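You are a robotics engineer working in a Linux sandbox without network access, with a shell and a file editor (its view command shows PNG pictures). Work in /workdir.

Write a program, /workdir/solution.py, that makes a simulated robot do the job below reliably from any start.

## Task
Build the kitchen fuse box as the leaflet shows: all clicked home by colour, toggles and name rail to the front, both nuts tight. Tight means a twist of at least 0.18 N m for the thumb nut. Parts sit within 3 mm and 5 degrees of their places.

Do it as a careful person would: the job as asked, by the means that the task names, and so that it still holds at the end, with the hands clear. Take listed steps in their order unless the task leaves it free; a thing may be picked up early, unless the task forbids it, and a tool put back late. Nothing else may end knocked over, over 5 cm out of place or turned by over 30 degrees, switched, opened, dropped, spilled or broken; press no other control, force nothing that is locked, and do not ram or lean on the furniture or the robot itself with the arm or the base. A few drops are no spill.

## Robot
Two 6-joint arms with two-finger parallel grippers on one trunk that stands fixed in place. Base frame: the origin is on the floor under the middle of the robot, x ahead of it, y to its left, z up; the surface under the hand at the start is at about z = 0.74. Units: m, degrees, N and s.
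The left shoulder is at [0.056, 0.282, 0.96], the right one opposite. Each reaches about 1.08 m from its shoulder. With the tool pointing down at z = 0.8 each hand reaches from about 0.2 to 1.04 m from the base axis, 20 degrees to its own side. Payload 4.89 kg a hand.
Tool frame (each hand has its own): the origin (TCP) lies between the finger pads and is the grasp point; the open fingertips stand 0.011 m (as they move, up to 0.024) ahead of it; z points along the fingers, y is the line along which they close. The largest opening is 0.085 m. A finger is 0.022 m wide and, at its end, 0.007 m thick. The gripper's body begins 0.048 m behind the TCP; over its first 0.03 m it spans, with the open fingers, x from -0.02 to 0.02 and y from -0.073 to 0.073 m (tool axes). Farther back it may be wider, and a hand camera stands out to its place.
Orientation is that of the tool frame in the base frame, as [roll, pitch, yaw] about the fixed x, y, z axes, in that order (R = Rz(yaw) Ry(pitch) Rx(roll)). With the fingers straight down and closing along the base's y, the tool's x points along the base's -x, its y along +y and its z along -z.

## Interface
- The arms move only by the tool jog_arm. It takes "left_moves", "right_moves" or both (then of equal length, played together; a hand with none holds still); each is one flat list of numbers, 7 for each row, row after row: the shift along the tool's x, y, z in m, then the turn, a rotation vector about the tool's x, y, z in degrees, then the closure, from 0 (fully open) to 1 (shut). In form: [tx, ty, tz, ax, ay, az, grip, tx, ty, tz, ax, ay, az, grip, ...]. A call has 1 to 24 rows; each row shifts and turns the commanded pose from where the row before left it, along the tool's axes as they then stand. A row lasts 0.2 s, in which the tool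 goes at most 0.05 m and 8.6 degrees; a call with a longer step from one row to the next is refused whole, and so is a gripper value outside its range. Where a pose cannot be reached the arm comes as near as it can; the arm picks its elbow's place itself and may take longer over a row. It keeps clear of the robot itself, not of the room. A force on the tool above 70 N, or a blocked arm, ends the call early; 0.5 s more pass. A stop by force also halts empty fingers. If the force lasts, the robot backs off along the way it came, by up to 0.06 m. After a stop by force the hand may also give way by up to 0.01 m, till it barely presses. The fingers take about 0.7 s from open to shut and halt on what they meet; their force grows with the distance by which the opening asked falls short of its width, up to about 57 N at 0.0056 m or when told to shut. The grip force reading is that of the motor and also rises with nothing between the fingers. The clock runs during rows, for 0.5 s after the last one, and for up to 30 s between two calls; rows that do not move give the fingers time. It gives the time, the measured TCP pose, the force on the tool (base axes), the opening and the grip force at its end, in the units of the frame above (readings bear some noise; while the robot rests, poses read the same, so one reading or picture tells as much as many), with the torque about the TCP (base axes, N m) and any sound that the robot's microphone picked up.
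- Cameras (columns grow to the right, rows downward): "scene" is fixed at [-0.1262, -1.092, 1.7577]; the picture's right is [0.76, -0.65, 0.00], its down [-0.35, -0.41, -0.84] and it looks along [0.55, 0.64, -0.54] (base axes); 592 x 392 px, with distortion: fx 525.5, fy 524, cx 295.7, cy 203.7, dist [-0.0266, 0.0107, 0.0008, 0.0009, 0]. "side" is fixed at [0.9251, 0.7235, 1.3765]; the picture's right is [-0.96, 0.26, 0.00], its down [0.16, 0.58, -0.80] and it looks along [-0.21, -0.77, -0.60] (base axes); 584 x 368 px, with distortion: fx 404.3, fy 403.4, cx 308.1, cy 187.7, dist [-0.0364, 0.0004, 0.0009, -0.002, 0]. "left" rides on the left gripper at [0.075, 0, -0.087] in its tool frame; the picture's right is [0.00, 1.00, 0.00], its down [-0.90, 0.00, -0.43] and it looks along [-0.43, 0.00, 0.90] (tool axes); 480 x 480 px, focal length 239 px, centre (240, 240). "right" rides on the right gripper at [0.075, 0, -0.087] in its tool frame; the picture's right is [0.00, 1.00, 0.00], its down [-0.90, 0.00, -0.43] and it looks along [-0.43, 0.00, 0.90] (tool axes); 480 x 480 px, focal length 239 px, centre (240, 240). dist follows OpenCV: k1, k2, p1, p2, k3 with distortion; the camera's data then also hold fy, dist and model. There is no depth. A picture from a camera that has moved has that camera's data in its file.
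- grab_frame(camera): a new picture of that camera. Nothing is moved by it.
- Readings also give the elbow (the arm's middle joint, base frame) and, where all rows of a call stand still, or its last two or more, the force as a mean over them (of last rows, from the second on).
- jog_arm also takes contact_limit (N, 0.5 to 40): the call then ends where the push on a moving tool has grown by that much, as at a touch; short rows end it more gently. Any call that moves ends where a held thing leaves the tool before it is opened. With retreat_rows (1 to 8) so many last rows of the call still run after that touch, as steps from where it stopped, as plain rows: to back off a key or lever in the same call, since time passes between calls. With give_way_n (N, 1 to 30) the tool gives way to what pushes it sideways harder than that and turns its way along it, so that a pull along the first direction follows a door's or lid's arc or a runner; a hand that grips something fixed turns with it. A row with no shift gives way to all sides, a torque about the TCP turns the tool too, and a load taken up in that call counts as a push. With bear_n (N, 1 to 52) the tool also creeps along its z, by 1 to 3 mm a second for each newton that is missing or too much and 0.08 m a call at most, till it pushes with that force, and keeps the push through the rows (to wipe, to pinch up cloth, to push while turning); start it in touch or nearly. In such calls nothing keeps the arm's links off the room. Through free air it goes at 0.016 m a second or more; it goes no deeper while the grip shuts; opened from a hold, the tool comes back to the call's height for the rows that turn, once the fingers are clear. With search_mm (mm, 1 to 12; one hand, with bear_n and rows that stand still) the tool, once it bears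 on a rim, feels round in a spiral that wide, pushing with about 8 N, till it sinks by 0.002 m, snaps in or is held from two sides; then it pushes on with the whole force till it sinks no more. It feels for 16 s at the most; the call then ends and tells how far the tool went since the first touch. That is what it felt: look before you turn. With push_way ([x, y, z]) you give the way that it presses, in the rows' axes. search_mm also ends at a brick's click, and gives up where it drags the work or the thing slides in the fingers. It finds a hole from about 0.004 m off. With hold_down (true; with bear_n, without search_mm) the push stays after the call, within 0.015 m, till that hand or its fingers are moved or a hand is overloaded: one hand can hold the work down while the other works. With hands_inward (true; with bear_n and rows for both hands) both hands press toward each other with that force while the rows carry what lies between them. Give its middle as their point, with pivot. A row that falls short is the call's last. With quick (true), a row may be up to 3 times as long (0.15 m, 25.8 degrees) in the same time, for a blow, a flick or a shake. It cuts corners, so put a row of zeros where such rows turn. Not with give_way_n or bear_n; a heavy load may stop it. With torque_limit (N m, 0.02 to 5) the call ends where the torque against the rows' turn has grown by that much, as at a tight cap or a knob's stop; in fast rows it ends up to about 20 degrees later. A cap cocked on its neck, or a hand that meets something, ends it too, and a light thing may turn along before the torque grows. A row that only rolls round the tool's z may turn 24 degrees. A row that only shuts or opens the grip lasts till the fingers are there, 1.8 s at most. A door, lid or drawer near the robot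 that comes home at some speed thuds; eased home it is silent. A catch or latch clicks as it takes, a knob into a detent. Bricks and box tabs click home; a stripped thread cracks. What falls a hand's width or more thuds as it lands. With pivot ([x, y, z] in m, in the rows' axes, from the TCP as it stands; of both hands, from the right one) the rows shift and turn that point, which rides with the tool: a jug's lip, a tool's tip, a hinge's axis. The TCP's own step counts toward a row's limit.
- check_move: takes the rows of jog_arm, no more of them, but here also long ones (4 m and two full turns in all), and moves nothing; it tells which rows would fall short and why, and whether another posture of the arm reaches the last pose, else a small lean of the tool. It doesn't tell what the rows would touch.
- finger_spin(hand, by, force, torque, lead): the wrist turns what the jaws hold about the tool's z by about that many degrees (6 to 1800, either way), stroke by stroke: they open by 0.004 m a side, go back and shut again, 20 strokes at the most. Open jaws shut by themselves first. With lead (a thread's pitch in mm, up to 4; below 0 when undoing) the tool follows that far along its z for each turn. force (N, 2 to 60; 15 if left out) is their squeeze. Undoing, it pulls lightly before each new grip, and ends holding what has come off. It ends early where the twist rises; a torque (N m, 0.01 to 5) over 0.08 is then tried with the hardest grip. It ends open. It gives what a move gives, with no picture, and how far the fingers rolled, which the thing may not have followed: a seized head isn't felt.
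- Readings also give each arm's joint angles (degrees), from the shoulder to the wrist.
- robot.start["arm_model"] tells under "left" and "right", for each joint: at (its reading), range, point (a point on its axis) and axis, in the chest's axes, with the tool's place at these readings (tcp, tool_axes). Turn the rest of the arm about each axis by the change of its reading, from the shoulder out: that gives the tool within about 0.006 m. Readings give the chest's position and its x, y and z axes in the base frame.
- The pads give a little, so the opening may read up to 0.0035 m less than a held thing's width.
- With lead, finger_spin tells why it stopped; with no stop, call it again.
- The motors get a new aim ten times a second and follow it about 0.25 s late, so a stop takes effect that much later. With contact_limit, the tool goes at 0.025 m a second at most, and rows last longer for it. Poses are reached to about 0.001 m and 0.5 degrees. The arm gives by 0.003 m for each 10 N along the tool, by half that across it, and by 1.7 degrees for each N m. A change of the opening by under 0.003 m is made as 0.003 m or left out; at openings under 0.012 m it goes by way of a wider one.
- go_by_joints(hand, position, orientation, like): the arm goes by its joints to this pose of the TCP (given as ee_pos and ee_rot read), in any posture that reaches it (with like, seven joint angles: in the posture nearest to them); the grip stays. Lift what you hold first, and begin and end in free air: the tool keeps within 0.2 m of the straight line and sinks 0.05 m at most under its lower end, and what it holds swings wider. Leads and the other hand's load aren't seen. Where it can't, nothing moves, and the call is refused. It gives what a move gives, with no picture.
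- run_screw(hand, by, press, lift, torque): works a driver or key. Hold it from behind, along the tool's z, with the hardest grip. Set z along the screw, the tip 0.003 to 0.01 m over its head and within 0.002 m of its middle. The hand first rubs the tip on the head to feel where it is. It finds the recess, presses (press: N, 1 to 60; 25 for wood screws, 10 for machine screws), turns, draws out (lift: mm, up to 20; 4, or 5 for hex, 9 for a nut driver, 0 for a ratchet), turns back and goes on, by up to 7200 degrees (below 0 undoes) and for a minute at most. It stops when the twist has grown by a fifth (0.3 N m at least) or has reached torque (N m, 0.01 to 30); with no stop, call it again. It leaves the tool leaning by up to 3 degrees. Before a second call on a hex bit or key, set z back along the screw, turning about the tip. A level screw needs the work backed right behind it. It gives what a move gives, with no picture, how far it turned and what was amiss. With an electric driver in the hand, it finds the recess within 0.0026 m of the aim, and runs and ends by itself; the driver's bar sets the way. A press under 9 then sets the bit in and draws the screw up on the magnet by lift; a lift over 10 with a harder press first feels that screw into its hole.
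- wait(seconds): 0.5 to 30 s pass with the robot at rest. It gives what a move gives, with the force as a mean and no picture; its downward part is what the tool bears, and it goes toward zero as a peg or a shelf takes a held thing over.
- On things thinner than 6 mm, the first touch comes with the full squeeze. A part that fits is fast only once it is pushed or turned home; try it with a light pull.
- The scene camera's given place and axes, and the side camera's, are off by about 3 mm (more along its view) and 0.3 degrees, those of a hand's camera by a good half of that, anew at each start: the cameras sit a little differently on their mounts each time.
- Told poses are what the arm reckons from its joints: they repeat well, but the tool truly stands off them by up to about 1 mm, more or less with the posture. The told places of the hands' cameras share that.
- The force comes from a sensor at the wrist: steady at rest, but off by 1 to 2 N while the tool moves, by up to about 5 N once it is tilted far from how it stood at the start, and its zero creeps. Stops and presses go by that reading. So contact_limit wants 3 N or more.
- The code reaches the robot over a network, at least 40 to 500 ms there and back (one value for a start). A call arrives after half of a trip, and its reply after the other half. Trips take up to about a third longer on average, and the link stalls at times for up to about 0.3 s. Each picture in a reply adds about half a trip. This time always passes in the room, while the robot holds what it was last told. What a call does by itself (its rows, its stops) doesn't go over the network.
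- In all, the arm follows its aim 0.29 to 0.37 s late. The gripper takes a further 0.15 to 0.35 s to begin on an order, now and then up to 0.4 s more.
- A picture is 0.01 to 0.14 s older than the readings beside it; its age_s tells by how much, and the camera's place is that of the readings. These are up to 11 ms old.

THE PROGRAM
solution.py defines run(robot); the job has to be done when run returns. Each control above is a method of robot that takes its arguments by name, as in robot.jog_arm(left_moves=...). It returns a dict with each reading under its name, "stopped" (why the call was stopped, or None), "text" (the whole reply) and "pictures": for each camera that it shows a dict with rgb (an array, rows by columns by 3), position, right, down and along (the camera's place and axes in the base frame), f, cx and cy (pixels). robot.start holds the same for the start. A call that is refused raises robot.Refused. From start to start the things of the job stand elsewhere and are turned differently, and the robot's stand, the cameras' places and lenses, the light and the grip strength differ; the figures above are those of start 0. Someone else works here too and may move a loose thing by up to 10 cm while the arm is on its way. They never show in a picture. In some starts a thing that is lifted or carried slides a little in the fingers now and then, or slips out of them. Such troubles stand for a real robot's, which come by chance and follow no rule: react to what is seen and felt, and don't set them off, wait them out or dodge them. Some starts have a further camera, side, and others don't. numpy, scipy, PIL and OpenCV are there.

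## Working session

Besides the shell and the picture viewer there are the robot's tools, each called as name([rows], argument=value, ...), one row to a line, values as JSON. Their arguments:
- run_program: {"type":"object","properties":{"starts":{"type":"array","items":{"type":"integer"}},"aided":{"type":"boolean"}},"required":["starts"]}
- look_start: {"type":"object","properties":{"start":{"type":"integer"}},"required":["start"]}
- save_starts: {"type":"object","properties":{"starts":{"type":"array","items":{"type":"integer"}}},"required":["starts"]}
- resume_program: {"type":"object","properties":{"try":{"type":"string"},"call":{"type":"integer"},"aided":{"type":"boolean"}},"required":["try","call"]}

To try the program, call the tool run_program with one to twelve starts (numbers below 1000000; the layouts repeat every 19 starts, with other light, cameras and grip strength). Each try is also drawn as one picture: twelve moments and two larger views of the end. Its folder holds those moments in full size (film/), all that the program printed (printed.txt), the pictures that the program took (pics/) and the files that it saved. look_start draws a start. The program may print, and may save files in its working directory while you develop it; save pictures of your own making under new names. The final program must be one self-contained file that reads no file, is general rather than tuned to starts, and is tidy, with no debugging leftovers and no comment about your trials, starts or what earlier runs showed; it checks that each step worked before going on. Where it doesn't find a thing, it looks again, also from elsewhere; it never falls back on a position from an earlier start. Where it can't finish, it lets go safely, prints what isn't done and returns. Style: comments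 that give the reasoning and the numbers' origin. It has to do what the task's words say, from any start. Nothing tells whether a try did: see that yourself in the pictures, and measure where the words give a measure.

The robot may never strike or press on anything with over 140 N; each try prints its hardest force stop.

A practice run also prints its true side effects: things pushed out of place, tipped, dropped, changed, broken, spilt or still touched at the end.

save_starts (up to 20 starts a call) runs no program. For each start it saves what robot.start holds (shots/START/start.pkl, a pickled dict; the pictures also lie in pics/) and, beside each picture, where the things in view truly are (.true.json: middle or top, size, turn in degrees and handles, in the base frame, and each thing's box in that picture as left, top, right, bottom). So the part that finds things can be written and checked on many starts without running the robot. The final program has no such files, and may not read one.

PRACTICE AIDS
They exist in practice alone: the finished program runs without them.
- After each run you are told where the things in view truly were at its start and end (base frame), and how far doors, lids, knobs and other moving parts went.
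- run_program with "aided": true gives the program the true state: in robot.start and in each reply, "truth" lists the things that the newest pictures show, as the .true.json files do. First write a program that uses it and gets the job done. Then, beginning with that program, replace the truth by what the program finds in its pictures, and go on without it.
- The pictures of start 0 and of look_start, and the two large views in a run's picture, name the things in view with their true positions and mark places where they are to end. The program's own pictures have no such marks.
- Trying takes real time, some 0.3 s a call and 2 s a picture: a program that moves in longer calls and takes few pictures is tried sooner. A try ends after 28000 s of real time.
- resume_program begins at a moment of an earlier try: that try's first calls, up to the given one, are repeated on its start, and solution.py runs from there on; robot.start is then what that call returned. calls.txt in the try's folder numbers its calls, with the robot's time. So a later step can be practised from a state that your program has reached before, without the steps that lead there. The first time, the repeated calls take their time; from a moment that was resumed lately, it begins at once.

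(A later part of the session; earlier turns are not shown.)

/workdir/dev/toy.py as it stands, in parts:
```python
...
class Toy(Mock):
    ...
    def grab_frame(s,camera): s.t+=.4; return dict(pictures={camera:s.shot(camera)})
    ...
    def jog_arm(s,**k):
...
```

View /workdir/tmp/v.png

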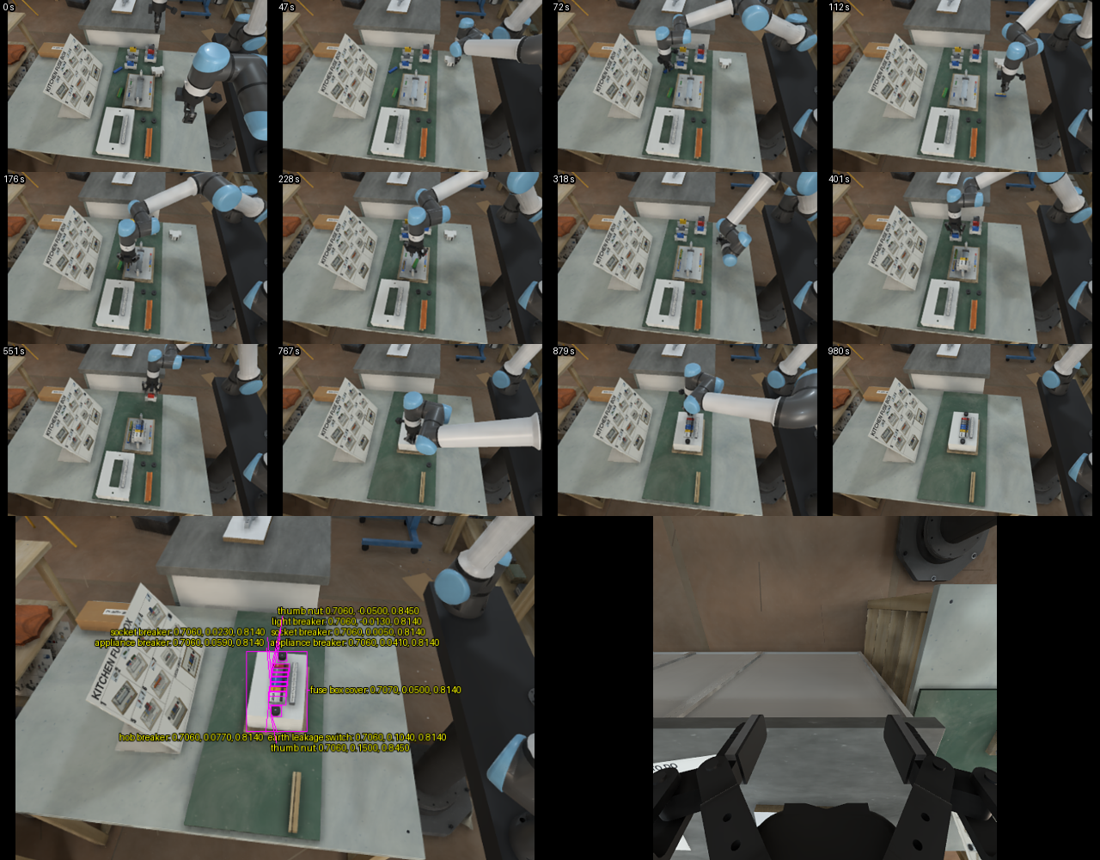

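```bash
cd /workdir && cat > solution.py <<'E'
import numpy as np
from scipy.spatial.transform import Rotation as R
def run(robot):
    s=robot.start; h=min(('left','right'),key=lambda h:s[h+'_ee_pos'][2]); last=[s]
    def jog(rows,**k):
        last[0]=r=robot.jog_arm(**{h+'_moves':np.ravel(rows).astype(float).tolist()},**k); return r
    def move(v,g):
        Rm=R.from_euler('xyz',last[0][h+'_ee_rot'],degrees=True).as_matrix(); n=int(np.linalg.norm(v)/.02)+1
        jog([[*(Rm.T@np.array(v)/n),0,0,0,g]]*n+[[0,0,0,0,0,0,g]]*2)
    def yaw():
        p=np.array(last[0][h+'_ee_pos']); T=robot.grab_frame(camera=h)['truth']
        n=[t for t in T if t['name']=='thumb nut' and np.linalg.norm(np.array(t['centre'])[:2]-p[:2])<.03]; c=[t for t in T if 'cover' in t['name']]
        k=[k for k in T[0] if 'turn' in k or 'yaw' in k][0]
        return (n[0][k] if n else None, c[0][k] if c else None)
    def test():
        g=1-35/85; jog([[0,0,0,0,0,0,g]]); j=last[0][h+'_joint angles'][-1]
        z=robot.wait(seconds=1)[h+'_moment'][2]; jog([[0,0,0,0,0,0,1]]); out=['open %.1f'%(1000*last[0][h+'_opening']),yaw()]
        for i in range(14):
            r=jog([[0,0,0,0,0,1.0,1]]+[[0,0,0,0,0,0,1]]*2); out.append((round(r[h+'_moment'][2]-z,2),*yaw()))
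        print(h,np.round(last[0][h+'_ee_pos'],3),'wrist',j,*out); jog([[0,0,0,0,0,0,g]])
    y=s[h+'_ee_pos'][1]; g=1-35/85
    test(); move((0,0,.05),g); move((0,2*(-.05-y),0),g); move((0,0,-.05),g); test(); move((0,0,.08),g)
E
```

```text
(no output)
```

resume_program(try="017_start268", call=321, aided=true)

```text
start 268: the program ran to its end; ended at 803 s after 70 calls; force stops 0; side effects: none; picture: runs/018_start268/film.png
truly, at the start (base frame, m): fuse box cover middle [0.745, 0.227, 0.787], turned -90.0 degrees; earth leakage switch middle [0.605, -0.25, 0.787], turned -90.0 degrees; hob breaker middle [0.735, -0.38, 0.787], turned -90.0 degrees; appliance breaker middle [0.605, -0.32, 0.787], turned -90.0 degrees; appliance breaker middle [0.735, -0.24, 0.787], turned -90.0 degrees; socket breaker middle [0.605, -0.425, 0.787], turned -90.0 degrees; socket breaker middle [0.735, -0.31, 0.787], turned -90.0 degrees; light breaker middle [0.605, -0.372, 0.787], turned -90.0 degrees; neutral bar middle [0.81, -0.11, 0.762], turned -96.0 degrees; earth bar middle [0.798, 0.071, 0.758], turned -13.0 degrees; comb busbar middle [0.576, 0.265, 0.774], turned -90.0 degrees; thumb nut middle [0.555, 0.14, 0.758], turned -90.0 degrees; thumb nut middle [0.615, 0.14, 0.758], turned -90.0 degrees; fuse box base middle [0.655, -0.05, 0.8], turned -90.0 degrees; wiring board middle [0.685, -0.05, 0.756], turned -90.0 degrees
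truly, at the end (base frame, m): fuse box cover middle [0.657, -0.05, 0.814], turned -90.0 degrees; earth leakage switch middle [0.656, 0.004, 0.814], turned -90.0 degrees; hob breaker middle [0.656, -0.023, 0.814], turned -90.0 degrees; appliance breaker middle [0.656, -0.059, 0.814], turned -90.0 degrees; appliance breaker middle [0.656, -0.041, 0.814], turned -90.0 degrees; socket breaker middle [0.656, -0.095, 0.814], turned -90.0 degrees; socket breaker middle [0.656, -0.077, 0.814], turned -90.0 degrees; light breaker middle [0.656, -0.113, 0.814], turned -90.0 degrees; neutral bar middle [0.715, -0.005, 0.788], turned -90.0 degrees; earth bar middle [0.715, -0.095, 0.788], turned 90.0 degrees; comb busbar middle [0.615, -0.05, 0.824], turned -90.0 degrees; thumb nut middle [0.656, 0.05, 0.845], turned -102.0 degrees; thumb nut middle [0.655, -0.15, 0.845], turned -111.0 degrees; fuse box base middle [0.656, -0.05, 0.8], turned -90.0 degrees; wiring board middle [0.685, -0.05, 0.756], turned -90.0 degrees; fuse box leaflet middle [0.992, -0.031, 0.873], turned -97.0 degrees
right [ 0.656 -0.15   0.869] wrist -17.7 open 26.0 (-106.0, -90.0) (0.34, -106.0, -90.0) (0.35, -106.0, -90.0) (0.4, -106.0, -90.0) (0.36, -106.0, -90.0) (0.37, -107.0, -90.0) (0.48, -107.0, -90.0) (0.56, -108.0, -90.0) (0.46, -108.0, -90.0) (0.43, -109.0, -90.0) (0.62, -110.0, -90.0) (0.41, -110.0, -90.0) (0.43, -111.0, -90.0) (0.64, -111.0, -90.0) (0.42, -111.0, -90.0)
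right [0.656 0.05  0.87 ] wrist 11.7 open 26.8 (-97.0, -90.0) (0.17, -98.0, -90.0) (0.2, -98.0, -90.0) (0.23, -98.0, -90.0) (0.19, -98.0, -90.0) (0.21, -98.0, -90.0) (0.16, -98.0, -90.0) (0.28, -98.0, -90.0) (0.33, -98.0, -90.0) (0.34, -98.0, -90.0) (0.34, -99.0, -90.0) (0.42, -100.0, -90.0) (0.4, -100.0, -90.0) (0.44, -101.0, -90.0) (0.31, -102.0, -90.0)
```

```bash
cd /workdir && cp solution.py dev/e10_tight.py && cp tmp/solution_017.py solution.py
```

```text
(no output)
```

```bash
cd /workdir && cmp solution.py tmp/solution_017.py && echo "clean restored"
```

```text
clean restored
```

run_program(starts=[278,279,280,281,282,283,284,292,294,298,302,303])

```text
start 278: the program ran to its end; ended at 947 s after 423 calls; force stops 0; side effects: none; picture: runs/019_start278/film.png
truly, at the start (base frame, m): fuse box cover middle [0.895, 0.327, 0.787], turned -90.0 degrees; earth leakage switch middle [0.755, -0.15, 0.787], turned -90.0 degrees; hob breaker middle [0.885, -0.28, 0.787], turned -90.0 degrees; appliance breaker middle [0.755, -0.22, 0.787], turned -90.0 degrees; appliance breaker middle [0.885, -0.14, 0.787], turned -90.0 degrees; socket breaker middle [0.755, -0.325, 0.787], turned -90.0 degrees; socket breaker middle [0.885, -0.21, 0.787], turned -90.0 degrees; light breaker middle [0.755, -0.272, 0.787], turned -90.0 degrees; neutral bar middle [0.962, 0.016, 0.758], turned -176.0 degrees; earth bar middle [0.681, 0.134, 0.758], turned 71.0 degrees; comb busbar middle [0.726, 0.365, 0.774], turned -90.0 degrees; thumb nut middle [0.705, 0.24, 0.758], turned -90.0 degrees; thumb nut middle [0.776, 0.242, 0.758], turned -16.0 degrees; fuse box base middle [0.805, 0.05, 0.8], turned -90.0 degrees; wiring board middle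 [0.835, 0.05, 0.756], turned -90.0 degrees
truly, at the end (base frame, m): fuse box cover middle [0.805, 0.051, 0.814], turned -90.0 degrees; earth leakage switch middle [0.807, 0.104, 0.814], turned -90.0 degrees; hob breaker middle [0.806, 0.077, 0.814], turned -90.0 degrees; appliance breaker middle [0.806, 0.059, 0.814], turned -90.0 degrees; appliance breaker middle [0.806, 0.041, 0.814], turned -90.0 degrees; socket breaker middle [0.806, 0.005, 0.814], turned -90.0 degrees; socket breaker middle [0.806, 0.023, 0.814], turned -90.0 degrees; light breaker middle [0.806, -0.013, 0.814], turned -90.0 degrees; neutral bar middle [0.866, 0.094, 0.788], turned 89.0 degrees; earth bar middle [0.865, 0.004, 0.788], turned 90.0 degrees; comb busbar middle [0.765, 0.05, 0.824], turned -90.0 degrees; thumb nut middle [0.806, -0.05, 0.845], turned -52.0 degrees; thumb nut middle [0.807, 0.15, 0.845], turned -21.0 degrees
Trying again: the earth bar has left the fingers
Trying again: the blue breaker has left the fingers
Trying again: the blue breaker has left the fingers
Trying again: the thumb nut has left the fingers
The fuse box is built.

start 279: the program ran to its end; ended at 1047 s after 336 calls; force stops 0; side effects: none; picture: runs/019_start279/film.png
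truly, at the start (base frame, m): fuse box cover middle [0.895, 0.277, 0.787], turned -90.0 degrees; earth leakage switch middle [0.755, -0.2, 0.787], turned -90.0 degrees; hob breaker middle [0.885, -0.33, 0.787], turned -90.0 degrees; appliance breaker middle [0.755, -0.27, 0.787], turned -90.0 degrees; appliance breaker middle [0.885, -0.19, 0.787], turned -90.0 degrees; socket breaker middle [0.755, -0.375, 0.787], turned -90.0 degrees; socket breaker middle [0.885, -0.26, 0.787], turned -90.0 degrees; light breaker middle [0.755, -0.322, 0.787], turned -90.0 degrees; neutral bar middle [0.957, -0.032, 0.758], turned 19.0 degrees; earth bar middle [0.952, 0.091, 0.758], turned 87.0 degrees; comb busbar middle [0.726, 0.315, 0.774], turned -90.0 degrees; thumb nut middle [0.705, 0.19, 0.758], turned -90.0 degrees; thumb nut middle [0.765, 0.174, 0.758], turned -74.0 degrees
truly, at the end (base frame, m): fuse box cover middle [0.895, 0.277, 0.787], turned -90.0 degrees; earth leakage switch middle [0.816, 0.055, 0.818], turned -90.0 degrees; hob breaker middle [0.885, -0.33, 0.787], turned -90.0 degrees; appliance breaker middle [0.755, -0.27, 0.787], turned -90.0 degrees; appliance breaker middle [0.885, -0.19, 0.787], turned -90.0 degrees; socket breaker middle [0.755, -0.375, 0.787], turned -90.0 degrees; socket breaker middle [0.885, -0.26, 0.787], turned -90.0 degrees; light breaker middle [0.755, -0.322, 0.787], turned -90.0 degrees; neutral bar middle [0.863, 0.046, 0.788], turned 90.0 degrees; earth bar middle [0.864, -0.044, 0.788], turned 90.0 degrees; comb busbar middle [0.726, 0.315, 0.774], turned -90.0 degrees; thumb nut middle [0.705, 0.19, 0.758], turned -90.0 degrees; thumb nut middle [0.765, 0.174, 0.758], turned -74.0 degrees
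Trying again: the neutral bar has left the fingers
Trying again: the earth leakage switch has left the fingers
Trying again: things round the earth leakage switch are not as they were seen
Trying again: things round the earth leakage switch are not as they were seen
Not done: the earth leakage switch cannot be found. Still to fit: earth leakage switch, yellow breaker, blue breaker, blue breaker, grey breaker, grey breaker, red breaker, busbar, cover, thumb nut, thumb nut.

start 280: the program ran to its end; ended at 1073 s after 476 calls; force stops 0; side effects: none; picture: runs/019_start280/film.png
truly, at the start (base frame, m): fuse box cover middle [0.795, 0.327, 0.787], turned -90.0 degrees; earth leakage switch middle [0.879, -0.266, 0.769], turned -83.0 degrees; hob breaker middle [0.785, -0.28, 0.787], turned -90.0 degrees; appliance breaker middle [0.655, -0.22, 0.787], turned -90.0 degrees; appliance breaker middle [0.785, -0.14, 0.787], turned -90.0 degrees; socket breaker middle [0.655, -0.325, 0.787], turned -90.0 degrees; socket breaker middle [0.785, -0.21, 0.787], turned -90.0 degrees; light breaker middle [0.655, -0.272, 0.787], turned -90.0 degrees; neutral bar middle [0.867, -0.146, 0.758], turned 119.0 degrees; earth bar middle [0.838, 0.104, 0.758], turned -111.0 degrees; comb busbar middle [0.626, 0.365, 0.774], turned -90.0 degrees; thumb nut middle [0.605, 0.24, 0.758], turned -90.0 degrees; thumb nut middle [0.665, 0.24, 0.758], turned -90.0 degrees; fuse box base middle [0.705, 0.05, 0.8], turned -90.0 degrees
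truly, at the end (base frame, m): fuse box cover middle [0.705, 0.049, 0.814], turned -90.0 degrees; earth leakage switch middle [0.705, 0.104, 0.814], turned -90.0 degrees; hob breaker middle [0.705, 0.077, 0.814], turned -90.0 degrees; appliance breaker middle [0.705, 0.041, 0.814], turned -90.0 degrees; appliance breaker middle [0.705, 0.059, 0.814], turned -90.0 degrees; socket breaker middle [0.705, 0.005, 0.814], turned -90.0 degrees; socket breaker middle [0.705, 0.023, 0.814], turned -90.0 degrees; light breaker middle [0.705, -0.013, 0.814], turned -90.0 degrees; neutral bar middle [0.764, 0.095, 0.788], turned -90.0 degrees; earth bar middle [0.764, 0.005, 0.788], turned 90.0 degrees; comb busbar middle [0.664, 0.05, 0.824], turned -90.0 degrees; thumb nut middle [0.706, -0.05, 0.845], turned -157.0 degrees; thumb nut middle [0.705, 0.15, 0.845], turned -98.0 degrees
Trying again: the yellow breaker has left the fingers
Trying again: the busbar has left the fingers
Trying again: the cover has left the fingers
The fuse box is built.

start 281: the program ran to its end; ended at 812 s after 376 calls; force stops 0; side effects: none; picture: runs/019_start281/film.png
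truly, at the start (base frame, m): fuse box cover middle [0.895, 0.177, 0.787], turned -90.0 degrees; earth leakage switch middle [0.736, -0.318, 0.769], turned -117.0 degrees; hob breaker middle [0.885, -0.43, 0.787], turned -90.0 degrees; appliance breaker middle [0.755, -0.37, 0.787], turned -90.0 degrees; appliance breaker middle [0.885, -0.29, 0.787], turned -90.0 degrees; socket breaker middle [0.755, -0.475, 0.787], turned -90.0 degrees; socket breaker middle [0.885, -0.36, 0.787], turned -90.0 degrees; light breaker middle [0.755, -0.422, 0.787], turned -90.0 degrees; neutral bar middle [0.977, -0.261, 0.758], turned 101.0 degrees; earth bar middle [0.973, -0.048, 0.758], turned -13.0 degrees; comb busbar middle [0.726, 0.215, 0.774], turned -90.0 degrees; thumb nut middle [0.705, 0.09, 0.758], turned -90.0 degrees; thumb nut middle [0.763, 0.104, 0.758], turned 171.0 degrees; fuse box base middle [0.805, -0.1, 0.8], turned -90.0 degrees; wiring board middle [0.835, -0.1, 0.756], turned -90.0 degrees
truly, at the end (base frame, m): fuse box cover middle [0.574, -0.371, 0.776], turned -90.0 degrees; earth leakage switch middle [0.805, -0.046, 0.814], turned -90.0 degrees; hob breaker middle [0.805, -0.073, 0.814], turned -90.0 degrees; appliance breaker middle [0.805, -0.091, 0.814], turned -90.0 degrees; appliance breaker middle [0.805, -0.109, 0.814], turned -90.0 degrees; socket breaker middle [0.805, -0.145, 0.814], turned -90.0 degrees; socket breaker middle [0.805, -0.127, 0.814], turned -90.0 degrees; light breaker middle [0.806, -0.163, 0.814], turned -90.0 degrees; neutral bar middle [0.864, -0.055, 0.788], turned 90.0 degrees; earth bar middle [0.864, -0.145, 0.788], turned -91.0 degrees; comb busbar middle [0.726, 0.215, 0.774], turned -90.0 degrees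; thumb nut middle [0.705, 0.09, 0.758], turned -90.0 degrees; thumb nut middle [0.763, 0.104, 0.758], turned 170.0 degrees
truly, parts that move: top wide island unit drawer slides from 0 (shut) to 475 (open) mm: 0 at the start, 0 to 0 on the way, 0 at the end
Trying again: the blue breaker has left the fingers
Trying again: the blue breaker has left the fingers
Trying again: things round the busbar are not as they were seen
Trying again: the cover has left the fingers
Not done: no hand can get at the busbar. Still to fit: busbar, cover, thumb nut, thumb nut.

start 282: the program ran to its end; ended at 955 s after 416 calls; force stops 0; side effects: none; picture: runs/019_start282/film.png
truly, at the start (base frame, m): fuse box cover middle [0.745, 0.227, 0.787], turned -90.0 degrees; earth leakage switch middle [0.513, 0.019, 0.769], turned -175.0 degrees; hob breaker middle [0.735, -0.38, 0.787], turned -90.0 degrees; appliance breaker middle [0.605, -0.32, 0.787], turned -90.0 degrees; appliance breaker middle [0.735, -0.24, 0.787], turned -90.0 degrees; socket breaker middle [0.605, -0.425, 0.787], turned -90.0 degrees; socket breaker middle [0.735, -0.31, 0.787], turned -90.0 degrees; light breaker middle [0.605, -0.372, 0.787], turned -90.0 degrees; neutral bar middle [0.785, -0.143, 0.758], turned -82.0 degrees; earth bar middle [0.816, -0.008, 0.758], turned -141.0 degrees; comb busbar middle [0.576, 0.265, 0.774], turned -90.0 degrees; thumb nut middle [0.555, 0.14, 0.758], turned -90.0 degrees; thumb nut middle [0.615, 0.14, 0.758], turned -90.0 degrees; fuse box base middle [0.655, -0.05, 0.8], turned -90.0 degrees; wiring board middle [0.685, -0.05, 0.756], turned -90.0 degrees
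truly, at the end (base frame, m): fuse box cover middle [0.657, -0.048, 0.814], turned -90.0 degrees; earth leakage switch middle [0.656, 0.004, 0.814], turned -90.0 degrees; hob breaker middle [0.656, -0.023, 0.814], turned -90.0 degrees; appliance breaker middle [0.656, -0.059, 0.814], turned -90.0 degrees; appliance breaker middle [0.656, -0.041, 0.814], turned -90.0 degrees; socket breaker middle [0.656, -0.095, 0.814], turned -90.0 degrees; socket breaker middle [0.656, -0.077, 0.814], turned -90.0 degrees; light breaker middle [0.656, -0.113, 0.814], turned -90.0 degrees; neutral bar middle [0.715, -0.005, 0.788], turned -90.0 degrees; earth bar middle [0.715, -0.095, 0.788], turned 90.0 degrees; comb busbar middle [0.615, -0.05, 0.824], turned -90.0 degrees; thumb nut middle [0.656, 0.05, 0.845], turned -99.0 degrees; thumb nut middle [0.656, -0.15, 0.845], turned -91.0 degrees
Trying again: things round the neutral bar are not as they were seen
Trying again: things round the neutral bar are not as they were seen
Trying again: the fingers have missed the neutral bar
Trying again: things round the neutral bar are not as they were seen
Trying again: things round the neutral bar are not as they were seen
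The fuse box is built.

start 283: the program ran to its end; ended at 1080 s after 466 calls; force stops 0; side effects: none; picture: runs/019_start283/film.png
truly, at the start (base frame, m): fuse box cover middle [0.845, 0.277, 0.787], turned -90.0 degrees; earth leakage switch middle [0.664, -0.177, 0.769], turned 130.0 degrees; hob breaker middle [0.835, -0.33, 0.787], turned -90.0 degrees; appliance breaker middle [0.705, -0.27, 0.787], turned -90.0 degrees; appliance breaker middle [0.835, -0.19, 0.787], turned -90.0 degrees; socket breaker middle [0.705, -0.375, 0.787], turned -90.0 degrees; socket breaker middle [0.835, -0.26, 0.787], turned -90.0 degrees; light breaker middle [0.705, -0.322, 0.787], turned -90.0 degrees; neutral bar middle [0.921, -0.123, 0.758], turned 65.0 degrees; earth bar middle [0.952, 0.13, 0.758], turned -90.0 degrees; comb busbar middle [0.676, 0.315, 0.774], turned -90.0 degrees; thumb nut middle [0.655, 0.19, 0.758], turned -90.0 degrees; thumb nut middle [0.715, 0.19, 0.758], turned -90.0 degrees; fuse box base middle [0.755, 0.0, 0.8], turned -90.0 degrees; wiring board middle [0.785, 0.0, 0.756], turned -90.0 degrees
truly, at the end (base frame, m): fuse box cover middle [0.757, -0.002, 0.814], turned -90.0 degrees; earth leakage switch middle [0.757, 0.053, 0.814], turned -90.0 degrees; hob breaker middle [0.757, 0.026, 0.814], turned -90.0 degrees; appliance breaker middle [0.757, -0.01, 0.814], turned -90.0 degrees; appliance breaker middle [0.757, 0.008, 0.814], turned -90.0 degrees; socket breaker middle [0.757, -0.046, 0.814], turned -90.0 degrees; socket breaker middle [0.757, -0.028, 0.814], turned -90.0 degrees; light breaker middle [0.757, -0.064, 0.814], turned -90.0 degrees; neutral bar middle [0.816, 0.045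, 0.788], turned -90.0 degrees; earth bar middle [0.816, -0.045, 0.788], turned -90.0 degrees; comb busbar middle [0.716, -0.001, 0.824], turned -90.0 degrees; thumb nut middle [0.757, -0.101, 0.845], turned -76.0 degrees; thumb nut middle [0.757, 0.099, 0.845], turned -103.0 degrees
Trying again: the left hand has fallen short
Trying again: things round the earth bar are not as they were seen
Trying again: the earth bar does not go home
Trying again: things round the earth leakage switch are not as they were seen
The fuse box is built.

start 284: the program ran to its end; ended at 976 s after 397 calls; force stops 0; side effects: none; picture: runs/019_start284/film.png
truly, at the start (base frame, m): fuse box cover middle [0.945, 0.227, 0.787], turned -90.0 degrees; earth leakage switch middle [0.818, -0.25, 0.769], turned 176.0 degrees; hob breaker middle [0.935, -0.38, 0.787], turned -90.0 degrees; appliance breaker middle [0.805, -0.32, 0.787], turned -90.0 degrees; appliance breaker middle [0.935, -0.24, 0.787], turned -90.0 degrees; socket breaker middle [0.805, -0.425, 0.787], turned -90.0 degrees; socket breaker middle [0.935, -0.31, 0.787], turned -90.0 degrees; light breaker middle [0.805, -0.372, 0.787], turned -90.0 degrees; neutral bar middle [1.017, -0.064, 0.758], turned -172.0 degrees; earth bar middle [1.037, 0.027, 0.758], turned -82.0 degrees; comb busbar middle [0.776, 0.265, 0.774], turned -90.0 degrees; thumb nut middle [0.755, 0.14, 0.758], turned -90.0 degrees; thumb nut middle [0.829, 0.139, 0.758], turned 36.0 degrees; fuse box base middle [0.855, -0.05, 0.8], turned -90.0 degrees; wiring board middle [0.885, -0.05, 0.756], turned -90.0 degrees
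truly, at the end (base frame, m): fuse box cover middle [0.855, -0.052, 0.814], turned -90.0 degrees; earth leakage switch middle [0.855, 0.004, 0.814], turned -90.0 degrees; hob breaker middle [0.855, -0.023, 0.814], turned -90.0 degrees; appliance breaker middle [0.855, -0.059, 0.814], turned -90.0 degrees; appliance breaker middle [0.855, -0.041, 0.814], turned -90.0 degrees; socket breaker middle [0.855, -0.095, 0.814], turned -90.0 degrees; socket breaker middle [0.855, -0.077, 0.814], turned -90.0 degrees; light breaker middle [0.855, -0.113, 0.814], turned -90.0 degrees; neutral bar middle [0.914, -0.005, 0.788], turned -90.0 degrees; earth bar middle [0.914, -0.095, 0.788], turned 91.0 degrees; comb busbar middle [0.815, -0.05, 0.824], turned -90.0 degrees; thumb nut middle [0.855, -0.15, 0.845], turned -135.0 degrees; thumb nut middle [0.855, 0.05, 0.845], turned 3.0 degrees
Trying again: things round the neutral bar are not as they were seen
Trying again: things round the neutral bar are not as they were seen
Trying again: things round the earth bar are not as they were seen
Trying again: things round the thumb nut are not as they were seen
The fuse box is built.

start 292: the program ran to its end; ended at 982 s after 378 calls; force stops 0; side effects: none; picture: runs/019_start292/film.png
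truly, at the start (base frame, m): fuse box cover middle [0.895, 0.377, 0.787], turned -90.0 degrees; earth leakage switch middle [0.78, -0.095, 0.769], turned -161.0 degrees; hob breaker middle [0.885, -0.23, 0.787], turned -90.0 degrees; appliance breaker middle [0.755, -0.17, 0.787], turned -90.0 degrees; appliance breaker middle [0.885, -0.09, 0.787], turned -90.0 degrees; socket breaker middle [0.755, -0.275, 0.787], turned -90.0 degrees; socket breaker middle [0.885, -0.16, 0.787], turned -90.0 degrees; light breaker middle [0.755, -0.222, 0.787], turned -90.0 degrees; neutral bar middle [0.974, 0.02, 0.758], turned 161.0 degrees; earth bar middle [0.959, 0.217, 0.758], turned 169.0 degrees; comb busbar middle [0.726, 0.415, 0.774], turned -90.0 degrees; thumb nut middle [0.705, 0.29, 0.758], turned -90.0 degrees; thumb nut middle [0.765, 0.29, 0.758], turned -90.0 degrees; fuse box base middle [0.805, 0.1, 0.8], turned -90.0 degrees; wiring board middle [0.835, 0.1, 0.756], turned -90.0 degrees
truly, at the end (base frame, m): fuse box cover middle [0.807, 0.098, 0.814], turned -90.0 degrees; earth leakage switch middle [0.805, 0.153, 0.814], turned -90.0 degrees; hob breaker middle [0.805, 0.126, 0.814], turned -90.0 degrees; appliance breaker middle [0.805, 0.09, 0.814], turned -90.0 degrees; appliance breaker middle [0.805, 0.108, 0.814], turned -90.0 degrees; socket breaker middle [0.806, 0.054, 0.814], turned -90.0 degrees; socket breaker middle [0.806, 0.072, 0.814], turned -89.0 degrees; light breaker middle [0.806, 0.036, 0.814], turned -90.0 degrees; neutral bar middle [0.864, 0.144, 0.788], turned -90.0 degrees; earth bar middle [0.865, 0.054, 0.788], turned 90.0 degrees; comb busbar middle [0.764, 0.099, 0.824], turned -90.0 degrees; thumb nut middle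 [0.806, -0.001, 0.845], turned -170.0 degrees; thumb nut middle [0.805, 0.199, 0.845], turned -97.0 degrees
Trying again: things round the earth bar are not as they were seen
The fuse box is built.

start 294: the program ran to its end; ended at 951 s after 392 calls; force stops 0; side effects: none; picture: runs/019_start294/film.png
truly, at the start (base frame, m): fuse box cover middle [0.945, 0.177, 0.787], turned -90.0 degrees; earth leakage switch middle [0.747, -0.269, 0.769], turned 84.0 degrees; hob breaker middle [0.935, -0.43, 0.787], turned -90.0 degrees; appliance breaker middle [0.805, -0.37, 0.787], turned -90.0 degrees; appliance breaker middle [0.935, -0.29, 0.787], turned -90.0 degrees; socket breaker middle [0.805, -0.475, 0.787], turned -90.0 degrees; socket breaker middle [0.935, -0.36, 0.787], turned -90.0 degrees; light breaker middle [0.805, -0.422, 0.787], turned -90.0 degrees; neutral bar middle [0.989, -0.259, 0.758], turned -2.0 degrees; earth bar middle [1.044, -0.067, 0.758], turned 118.0 degrees; comb busbar middle [0.776, 0.215, 0.774], turned -90.0 degrees; thumb nut middle [0.755, 0.09, 0.758], turned -90.0 degrees; thumb nut middle [0.815, 0.09, 0.758], turned -90.0 degrees
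truly, at the end (base frame, m): fuse box cover middle [0.855, -0.101, 0.814], turned -90.0 degrees; earth leakage switch middle [0.855, -0.046, 0.814], turned -90.0 degrees; hob breaker middle [0.855, -0.073, 0.814], turned -90.0 degrees; appliance breaker middle [0.855, -0.109, 0.814], turned -89.0 degrees; appliance breaker middle [0.855, -0.091, 0.814], turned -90.0 degrees; socket breaker middle [0.855, -0.145, 0.814], turned -90.0 degrees; socket breaker middle [0.855, -0.127, 0.814], turned -90.0 degrees; light breaker middle [0.855, -0.163, 0.814], turned -90.0 degrees; neutral bar middle [0.914, -0.055, 0.788], turned 90.0 degrees; earth bar middle [0.914, -0.145, 0.788], turned 90.0 degrees; comb busbar middle [0.815, -0.1, 0.824], turned -90.0 degrees; thumb nut middle [0.855, -0.2, 0.845], turned -125.0 degrees; thumb nut middle [0.855, 0.0, 0.845], turned -92.0 degrees
truly, parts that move: hinge adjusting screw turns from 0 (shut) to 360 (open) degrees: 0 at the start, 0 to 0 on the way, 0 at the end
Trying again: the earth bar has left the fingers
Trying again: the red breaker has left the fingers
The fuse box is built.

start 298: the program ran to its end; ended at 827 s after 360 calls; force stops 0; side effects: none; picture: runs/019_start298/film.png
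truly, at the start (base frame, m): fuse box cover middle [0.895, 0.277, 0.787], turned -90.0 degrees; earth leakage switch middle [0.755, -0.2, 0.787], turned -90.0 degrees; hob breaker middle [0.885, -0.33, 0.787], turned -90.0 degrees; appliance breaker middle [0.755, -0.27, 0.787], turned -90.0 degrees; appliance breaker middle [0.885, -0.19, 0.787], turned -90.0 degrees; socket breaker middle [0.755, -0.375, 0.787], turned -90.0 degrees; socket breaker middle [0.885, -0.26, 0.787], turned -90.0 degrees; light breaker middle [0.755, -0.322, 0.787], turned -90.0 degrees; neutral bar middle [0.957, -0.032, 0.758], turned 19.0 degrees; earth bar middle [0.952, 0.091, 0.758], turned 87.0 degrees; comb busbar middle [0.726, 0.315, 0.774], turned -90.0 degrees; thumb nut middle [0.705, 0.19, 0.758], turned -90.0 degrees; thumb nut middle [0.765, 0.174, 0.758], turned -74.0 degrees; fuse box base middle [0.805, 0.0, 0.8], turned -90.0 degrees; wiring board middle [0.835, 0.0, 0.756], turned -90.0 degrees
truly, at the end (base frame, m): fuse box cover middle [0.806, 0.0, 0.814], turned -90.0 degrees; earth leakage switch middle [0.806, 0.054, 0.814], turned -91.0 degrees; hob breaker middle [0.806, 0.027, 0.814], turned -90.0 degrees; appliance breaker middle [0.806, -0.009, 0.814], turned -90.0 degrees; appliance breaker middle [0.806, 0.009, 0.814], turned -90.0 degrees; socket breaker middle [0.806, -0.045, 0.814], turned -90.0 degrees; socket breaker middle [0.806, -0.027, 0.814], turned -90.0 degrees; light breaker middle [0.806, -0.063, 0.814], turned -90.0 degrees; neutral bar middle [0.865, 0.045, 0.788], turned 90.0 degrees; earth bar middle [0.865, -0.045, 0.788], turned 90.0 degrees; comb busbar middle [0.764, 0.0, 0.824], turned -90.0 degrees; thumb nut middle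 [0.806, -0.1, 0.845], turned -121.0 degrees; thumb nut middle [0.806, 0.1, 0.845], turned -82.0 degrees
The fuse box is built.

start 302: the program ran to its end; ended at 1018 s after 416 calls; force stops 0; side effects: none; picture: runs/019_start302/film.png
truly, at the start (base frame, m): fuse box cover middle [0.845, 0.277, 0.787], turned -90.0 degrees; earth leakage switch middle [0.664, -0.177, 0.769], turned 130.0 degrees; hob breaker middle [0.835, -0.33, 0.787], turned -90.0 degrees; appliance breaker middle [0.705, -0.27, 0.787], turned -90.0 degrees; appliance breaker middle [0.835, -0.19, 0.787], turned -90.0 degrees; socket breaker middle [0.705, -0.375, 0.787], turned -90.0 degrees; socket breaker middle [0.835, -0.26, 0.787], turned -90.0 degrees; light breaker middle [0.705, -0.322, 0.787], turned -90.0 degrees; neutral bar middle [0.921, -0.123, 0.758], turned 65.0 degrees; earth bar middle [0.952, 0.13, 0.758], turned -90.0 degrees; comb busbar middle [0.676, 0.315, 0.774], turned -90.0 degrees; thumb nut middle [0.655, 0.19, 0.758], turned -90.0 degrees; thumb nut middle [0.715, 0.19, 0.758], turned -90.0 degrees; fuse box base middle [0.755, 0.0, 0.8], turned -90.0 degrees; wiring board middle [0.785, 0.0, 0.756], turned -90.0 degrees
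truly, at the end (base frame, m): fuse box cover middle [0.754, -0.001, 0.814], turned -91.0 degrees; earth leakage switch middle [0.755, 0.054, 0.814], turned -90.0 degrees; hob breaker middle [0.755, 0.027, 0.814], turned -91.0 degrees; appliance breaker middle [0.754, -0.009, 0.814], turned -91.0 degrees; appliance breaker middle [0.754, 0.009, 0.814], turned -91.0 degrees; socket breaker middle [0.754, -0.045, 0.814], turned -91.0 degrees; socket breaker middle [0.754, -0.027, 0.814], turned -90.0 degrees; light breaker middle [0.754, -0.063, 0.814], turned -91.0 degrees; neutral bar middle [0.814, 0.045, 0.788], turned -90.0 degrees; earth bar middle [0.813, -0.045, 0.788], turned -90.0 degrees; comb busbar middle [0.714, 0.001, 0.824], turned -90.0 degrees; thumb nut middle [0.754, -0.1, 0.845], turned -79.0 degrees; thumb nut middle [0.755, 0.1, 0.845], turned -105.0 degrees
Trying again: things round the earth bar are not as they were seen
Trying again: the earth bar does not go home
The fuse box is built.

start 303: the program ran to its end; ended at 938 s after 388 calls; force stops 0; side effects: none; picture: runs/019_start303/film.png
truly, at the start (base frame, m): fuse box cover middle [0.945, 0.227, 0.787], turned -90.0 degrees; earth leakage switch middle [0.818, -0.25, 0.769], turned 176.0 degrees; hob breaker middle [0.935, -0.38, 0.787], turned -90.0 degrees; appliance breaker middle [0.805, -0.32, 0.787], turned -90.0 degrees; appliance breaker middle [0.935, -0.24, 0.787], turned -90.0 degrees; socket breaker middle [0.805, -0.425, 0.787], turned -90.0 degrees; socket breaker middle [0.935, -0.31, 0.787], turned -90.0 degrees; light breaker middle [0.805, -0.372, 0.787], turned -90.0 degrees; neutral bar middle [1.017, -0.064, 0.758], turned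 -172.0 degrees; earth bar middle [1.037, 0.027, 0.758], turned -82.0 degrees; comb busbar middle [0.776, 0.265, 0.774], turned -90.0 degrees; thumb nut middle [0.755, 0.14, 0.758], turned -90.0 degrees; thumb nut middle [0.829, 0.139, 0.758], turned 36.0 degrees; fuse box base middle [0.855, -0.05, 0.8], turned -90.0 degrees
truly, at the end (base frame, m): fuse box cover middle [0.856, -0.051, 0.814], turned -90.0 degrees; earth leakage switch middle [0.856, 0.005, 0.814], turned -90.0 degrees; hob breaker middle [0.856, -0.022, 0.814], turned -90.0 degrees; appliance breaker middle [0.856, -0.058, 0.814], turned -90.0 degrees; appliance breaker middle [0.856, -0.04, 0.814], turned -90.0 degrees; socket breaker middle [0.856, -0.094, 0.814], turned -91.0 degrees; socket breaker middle [0.856, -0.076, 0.814], turned -91.0 degrees; light breaker middle [0.855, -0.112, 0.814], turned -91.0 degrees; neutral bar middle [0.915, -0.004, 0.788], turned -90.0 degrees; earth bar middle [0.915, -0.094, 0.788], turned -90.0 degrees; comb busbar middle [0.815, -0.049, 0.824], turned -90.0 degrees; thumb nut middle [0.855, -0.149, 0.845], turned -128.0 degrees; thumb nut middle [0.856, 0.051, 0.845], turned 3.0 degrees
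Trying again: things round the neutral bar are not as they were seen
The fuse box is built.
```

```bash
cd /workdir; ls runs/019_start281/pics | grep png | tr '\n' ' ' | cut -c1-2500; echo; grep -c grab runs/019_start281/calls.txt; grep grab runs/019_start281/calls.txt | tail -40 | awk '{printf "%s@%d ",$1,$2}'; echo; echo; grep grab runs/019_start279/calls.txt | awk '{printf "%s@%d ",$1,$2}'; echo; cat dev/p1.py | head -40; cat dev/z1.py
```

```text
000_left.png 000_right.png 000_scene.png 000_side.png 004_right.png 006_right.png 009_right.png 011_right.png 014_right.png 028_right.png 040_right.png 048_right.png 053_right.png 067_right.png 081_right.png 089_right.png 092_right.png 107_right.png 119_right.png 127_right.png 133_right.png 143_right.png 150_right.png 155_right.png 167_right.png 175_right.png 177_right.png 179_right.png 182_right.png 184_right.png 191_right.png 196_right.png 208_right.png 219_right.png 230_right.png 232_right.png 234_right.png 237_right.png 239_right.png 244_right.png 250_right.png 261_right.png 269_right.png 274_right.png 287_right.png 294_right.png 299_right.png 310_right.png 316_right.png 321_right.png 334_right.png 340_left.png 347_left.png 349_left.png 351_left.png 354_left.png 356_left.png 358_left.png 360_left.png 362_left.png 365_left.png 367_left.png 369_left.png 371_left.png 373_left.png 375_left.png 380_right.png 382_right.png 384_right.png 386_right.png 388_right.png 390_right.png 392_right.png 394_right.png 396_right.png 399_right.png 401_right.png 403_right.png 405_right.png 407_right.png 409_right.png 411_right.png 414_right.png 

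79
235@456 247@474 253@488 258@497 269@512 274@524 279@532 291@549 296@587 303@599 305@601 307@603 309@605 311@622 313@624 315@626 317@628 319@643 321@645 323@647 325@649 327@663 329@667 333@678 335@680 337@684 339@688 341@691 343@694 345@697 347@704 349@709 351@714 353@715 355@721 357@728 359@730 361@732 363@734 365@767 

3@5 5@8 7@16 10@28 12@32 22@54 24@56 26@59 28@62 30@69 39@90 45@105 49@109 65@152 75@179 85@201 91@216 94@219 105@234 111@248 116@257 122@267 124@268 126@271 128@273 130@305 132@309 134@313 136@316 138@320 140@325 142@329 144@335 146@339 149@352 151@355 153@357 155@359 157@361 160@385 162@387 164@389 166@391 168@416 170@418 172@419 174@421 176@452 178@454 180@456 182@458 185@498 187@499 189@501 191@503 193@521 195@523 197@525 199@528 201@545 203@547 205@549 207@551 209@583 211@588 213@592 215@593 217@595 219@597 221@629 223@633 225@637 229@651 231@659 233@664 235@668 237@674 239@678 242@691 245@701 247@702 249@704 251@706 253@730 255@732 257@734 259@735 262@775 264@777 266@779 268@781 270@802 272@804 274@806 276@809 278@828 280@830 282@832 284@834 286@866 288@867 290@869 292@871 294@903 296@905 298@907 302@919 304@936 306@938 308@940 310@942 312@968 314@969 316@971 318@973 320@999 322@1000 324@1002 326@1004 328@1021 330@1023 332@1024 334@1026 
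# planner over all layouts, kinematic only
from v2 import *
g=load('[a-h]_*.py'); globals().update(g)
import data; CAR=[]; data.LAST['log']=lambda *a: (CAR.append(a[1]) if a[0]=='   carry' else None, print(*a) if V else None)
from mock import Mock
KIND={'fuse box cover':COVER,'earth leakage switch':SWITCH,'hob breaker':BREAKERS['yellow'],'appliance breaker':BREAKERS['blue'],'socket breaker':BREAKERS['grey'],'light breaker':BREAKERS['red'],'neutral bar':NEUTRAL_BAR,'earth bar':EARTH_BAR,'comb busbar':BUSBAR,'thumb nut':NUT}
V=sys.argv[-1]=="v"
def setup(L,flip):
    m=Mock(L); job=Job(m); w=job.world; w.site=w.box.frame=pose((*BOX[L],MAT),turn(-90*Z)); w.box.score=1; seen=[]
    for t in truth_of(L):
        if t['name'] not in KIND: continue
        k=KIND[t['name']]; c=np.array(t['centre'])*1000
        if any(np.linalg.norm(c-s)<5 for s in seen): continue
        seen.append(c)
        if t['tilt']<30: f=pose(rotation=turn(t['yaw']*Z))
        else:
            r=k.rests[1]; long=r[:3,1] if k is SWITCH else r[:3,0]
            f=pose(rotation=turn((t['yaw']+(90 if k is SWITCH else 0)+180*flip-np.degrees(np.arctan2(long[1],long[0])))*Z)@r[:3,:3])
        f=shifted(f,c-apply(f,k.shape.middle)); low=apply(f,k.shape.corners)[:,2].min()
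        if k is not BUSBAR: f=shifted(f,((MAT if low>745 else MAT+TABLE)-low)*Z)
        w.parts.append(Part(k,f,1))
    return m,job
if __name__=='__main__':
 for L in map(int,sys.argv[1].split(',')):
  for flip in(0,1):
    m,job=setup(L,flip); w=job.world; out=[]; t0=time.time()
    job.park(); job.arm=job.arms[1]
    try:
      for kind,place in STEPS:
        o=''
        for n in range(6):
            mv=job.plan(kind,pose(place),0); job.use(mv.arm); arm=job.arm; part=mv.part
            o+=f"{arm.side[0].upper()}{lean_of(part.frame@mv.grasp):.0f}/{lean_of(mv.target@mv.grasp):.0f}({mv.cost:.0f})"+(mv.facts.split(')')[0]+')' if not mv.facts.startswith('(0, 0)') else '')+('' if part.kind is kind else '!'+part.kind.name)
            job.travel(backed(part.frame@mv.approach,STANDOFF),mv.opening); arm.line(part.frame@mv.approach); arm.set_opening(mv.width); arm.load,arm.hold,arm.width=part,inverse(mv.grasp),mv.width
            arm.line(shifted(arm.tool,HOVER*Z)); job.travel(shifted(mv.target,w.site[:3,:3]@kind.entry[0] if mv.seats else HOVER*Z)@mv.grasp); arm.line(mv.target@mv.grasp); job.let_go(mv.release); o+=str(CAR[-1]).replace(' ','').replace('(','[').replace(')',']'); part.frame=mv.target
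            if mv.seats: w.build_in(part,pose(place)); break
        else: o+='FAIL'
        out.append(o)
    except Exception as e:
        out.append('EXC '+repr(e))
# z1.py run pics x y z [half]: crops round a box-frame point, with believed parts overlaid
from ov import *
run=sys.argv[1]; P=pics(run); ims=[]; half=int(sys.argv[6]) if len(sys.argv)>6 else 70
for k in eval(sys.argv[2]):
    n,s=P[k]; w=world_of(n); pic=Picture(s,n['mount'],n['opening']); c=apply(w.site,tuple(map(float,sys.argv[3:6])))
    print(k,[(t['name'],apply(inverse(w.site),np.array(t['centre'])*1000).round(1),t['tilt'],t['yaw']) for t in n['truth'] or [] if np.linalg.norm(np.array(t['centre'])*1000-c)<70 and 'base' not in t['name'] and 'board' not in t['name']])
    ims.append(zoom(pic,[(p.kind.shape,p.frame,w.scene(p),(255,0,255)) for p in w.parts if np.linalg.norm(p.frame[:3,3]-c)<110],c,half,150/half))
sheet(ims,4)
```

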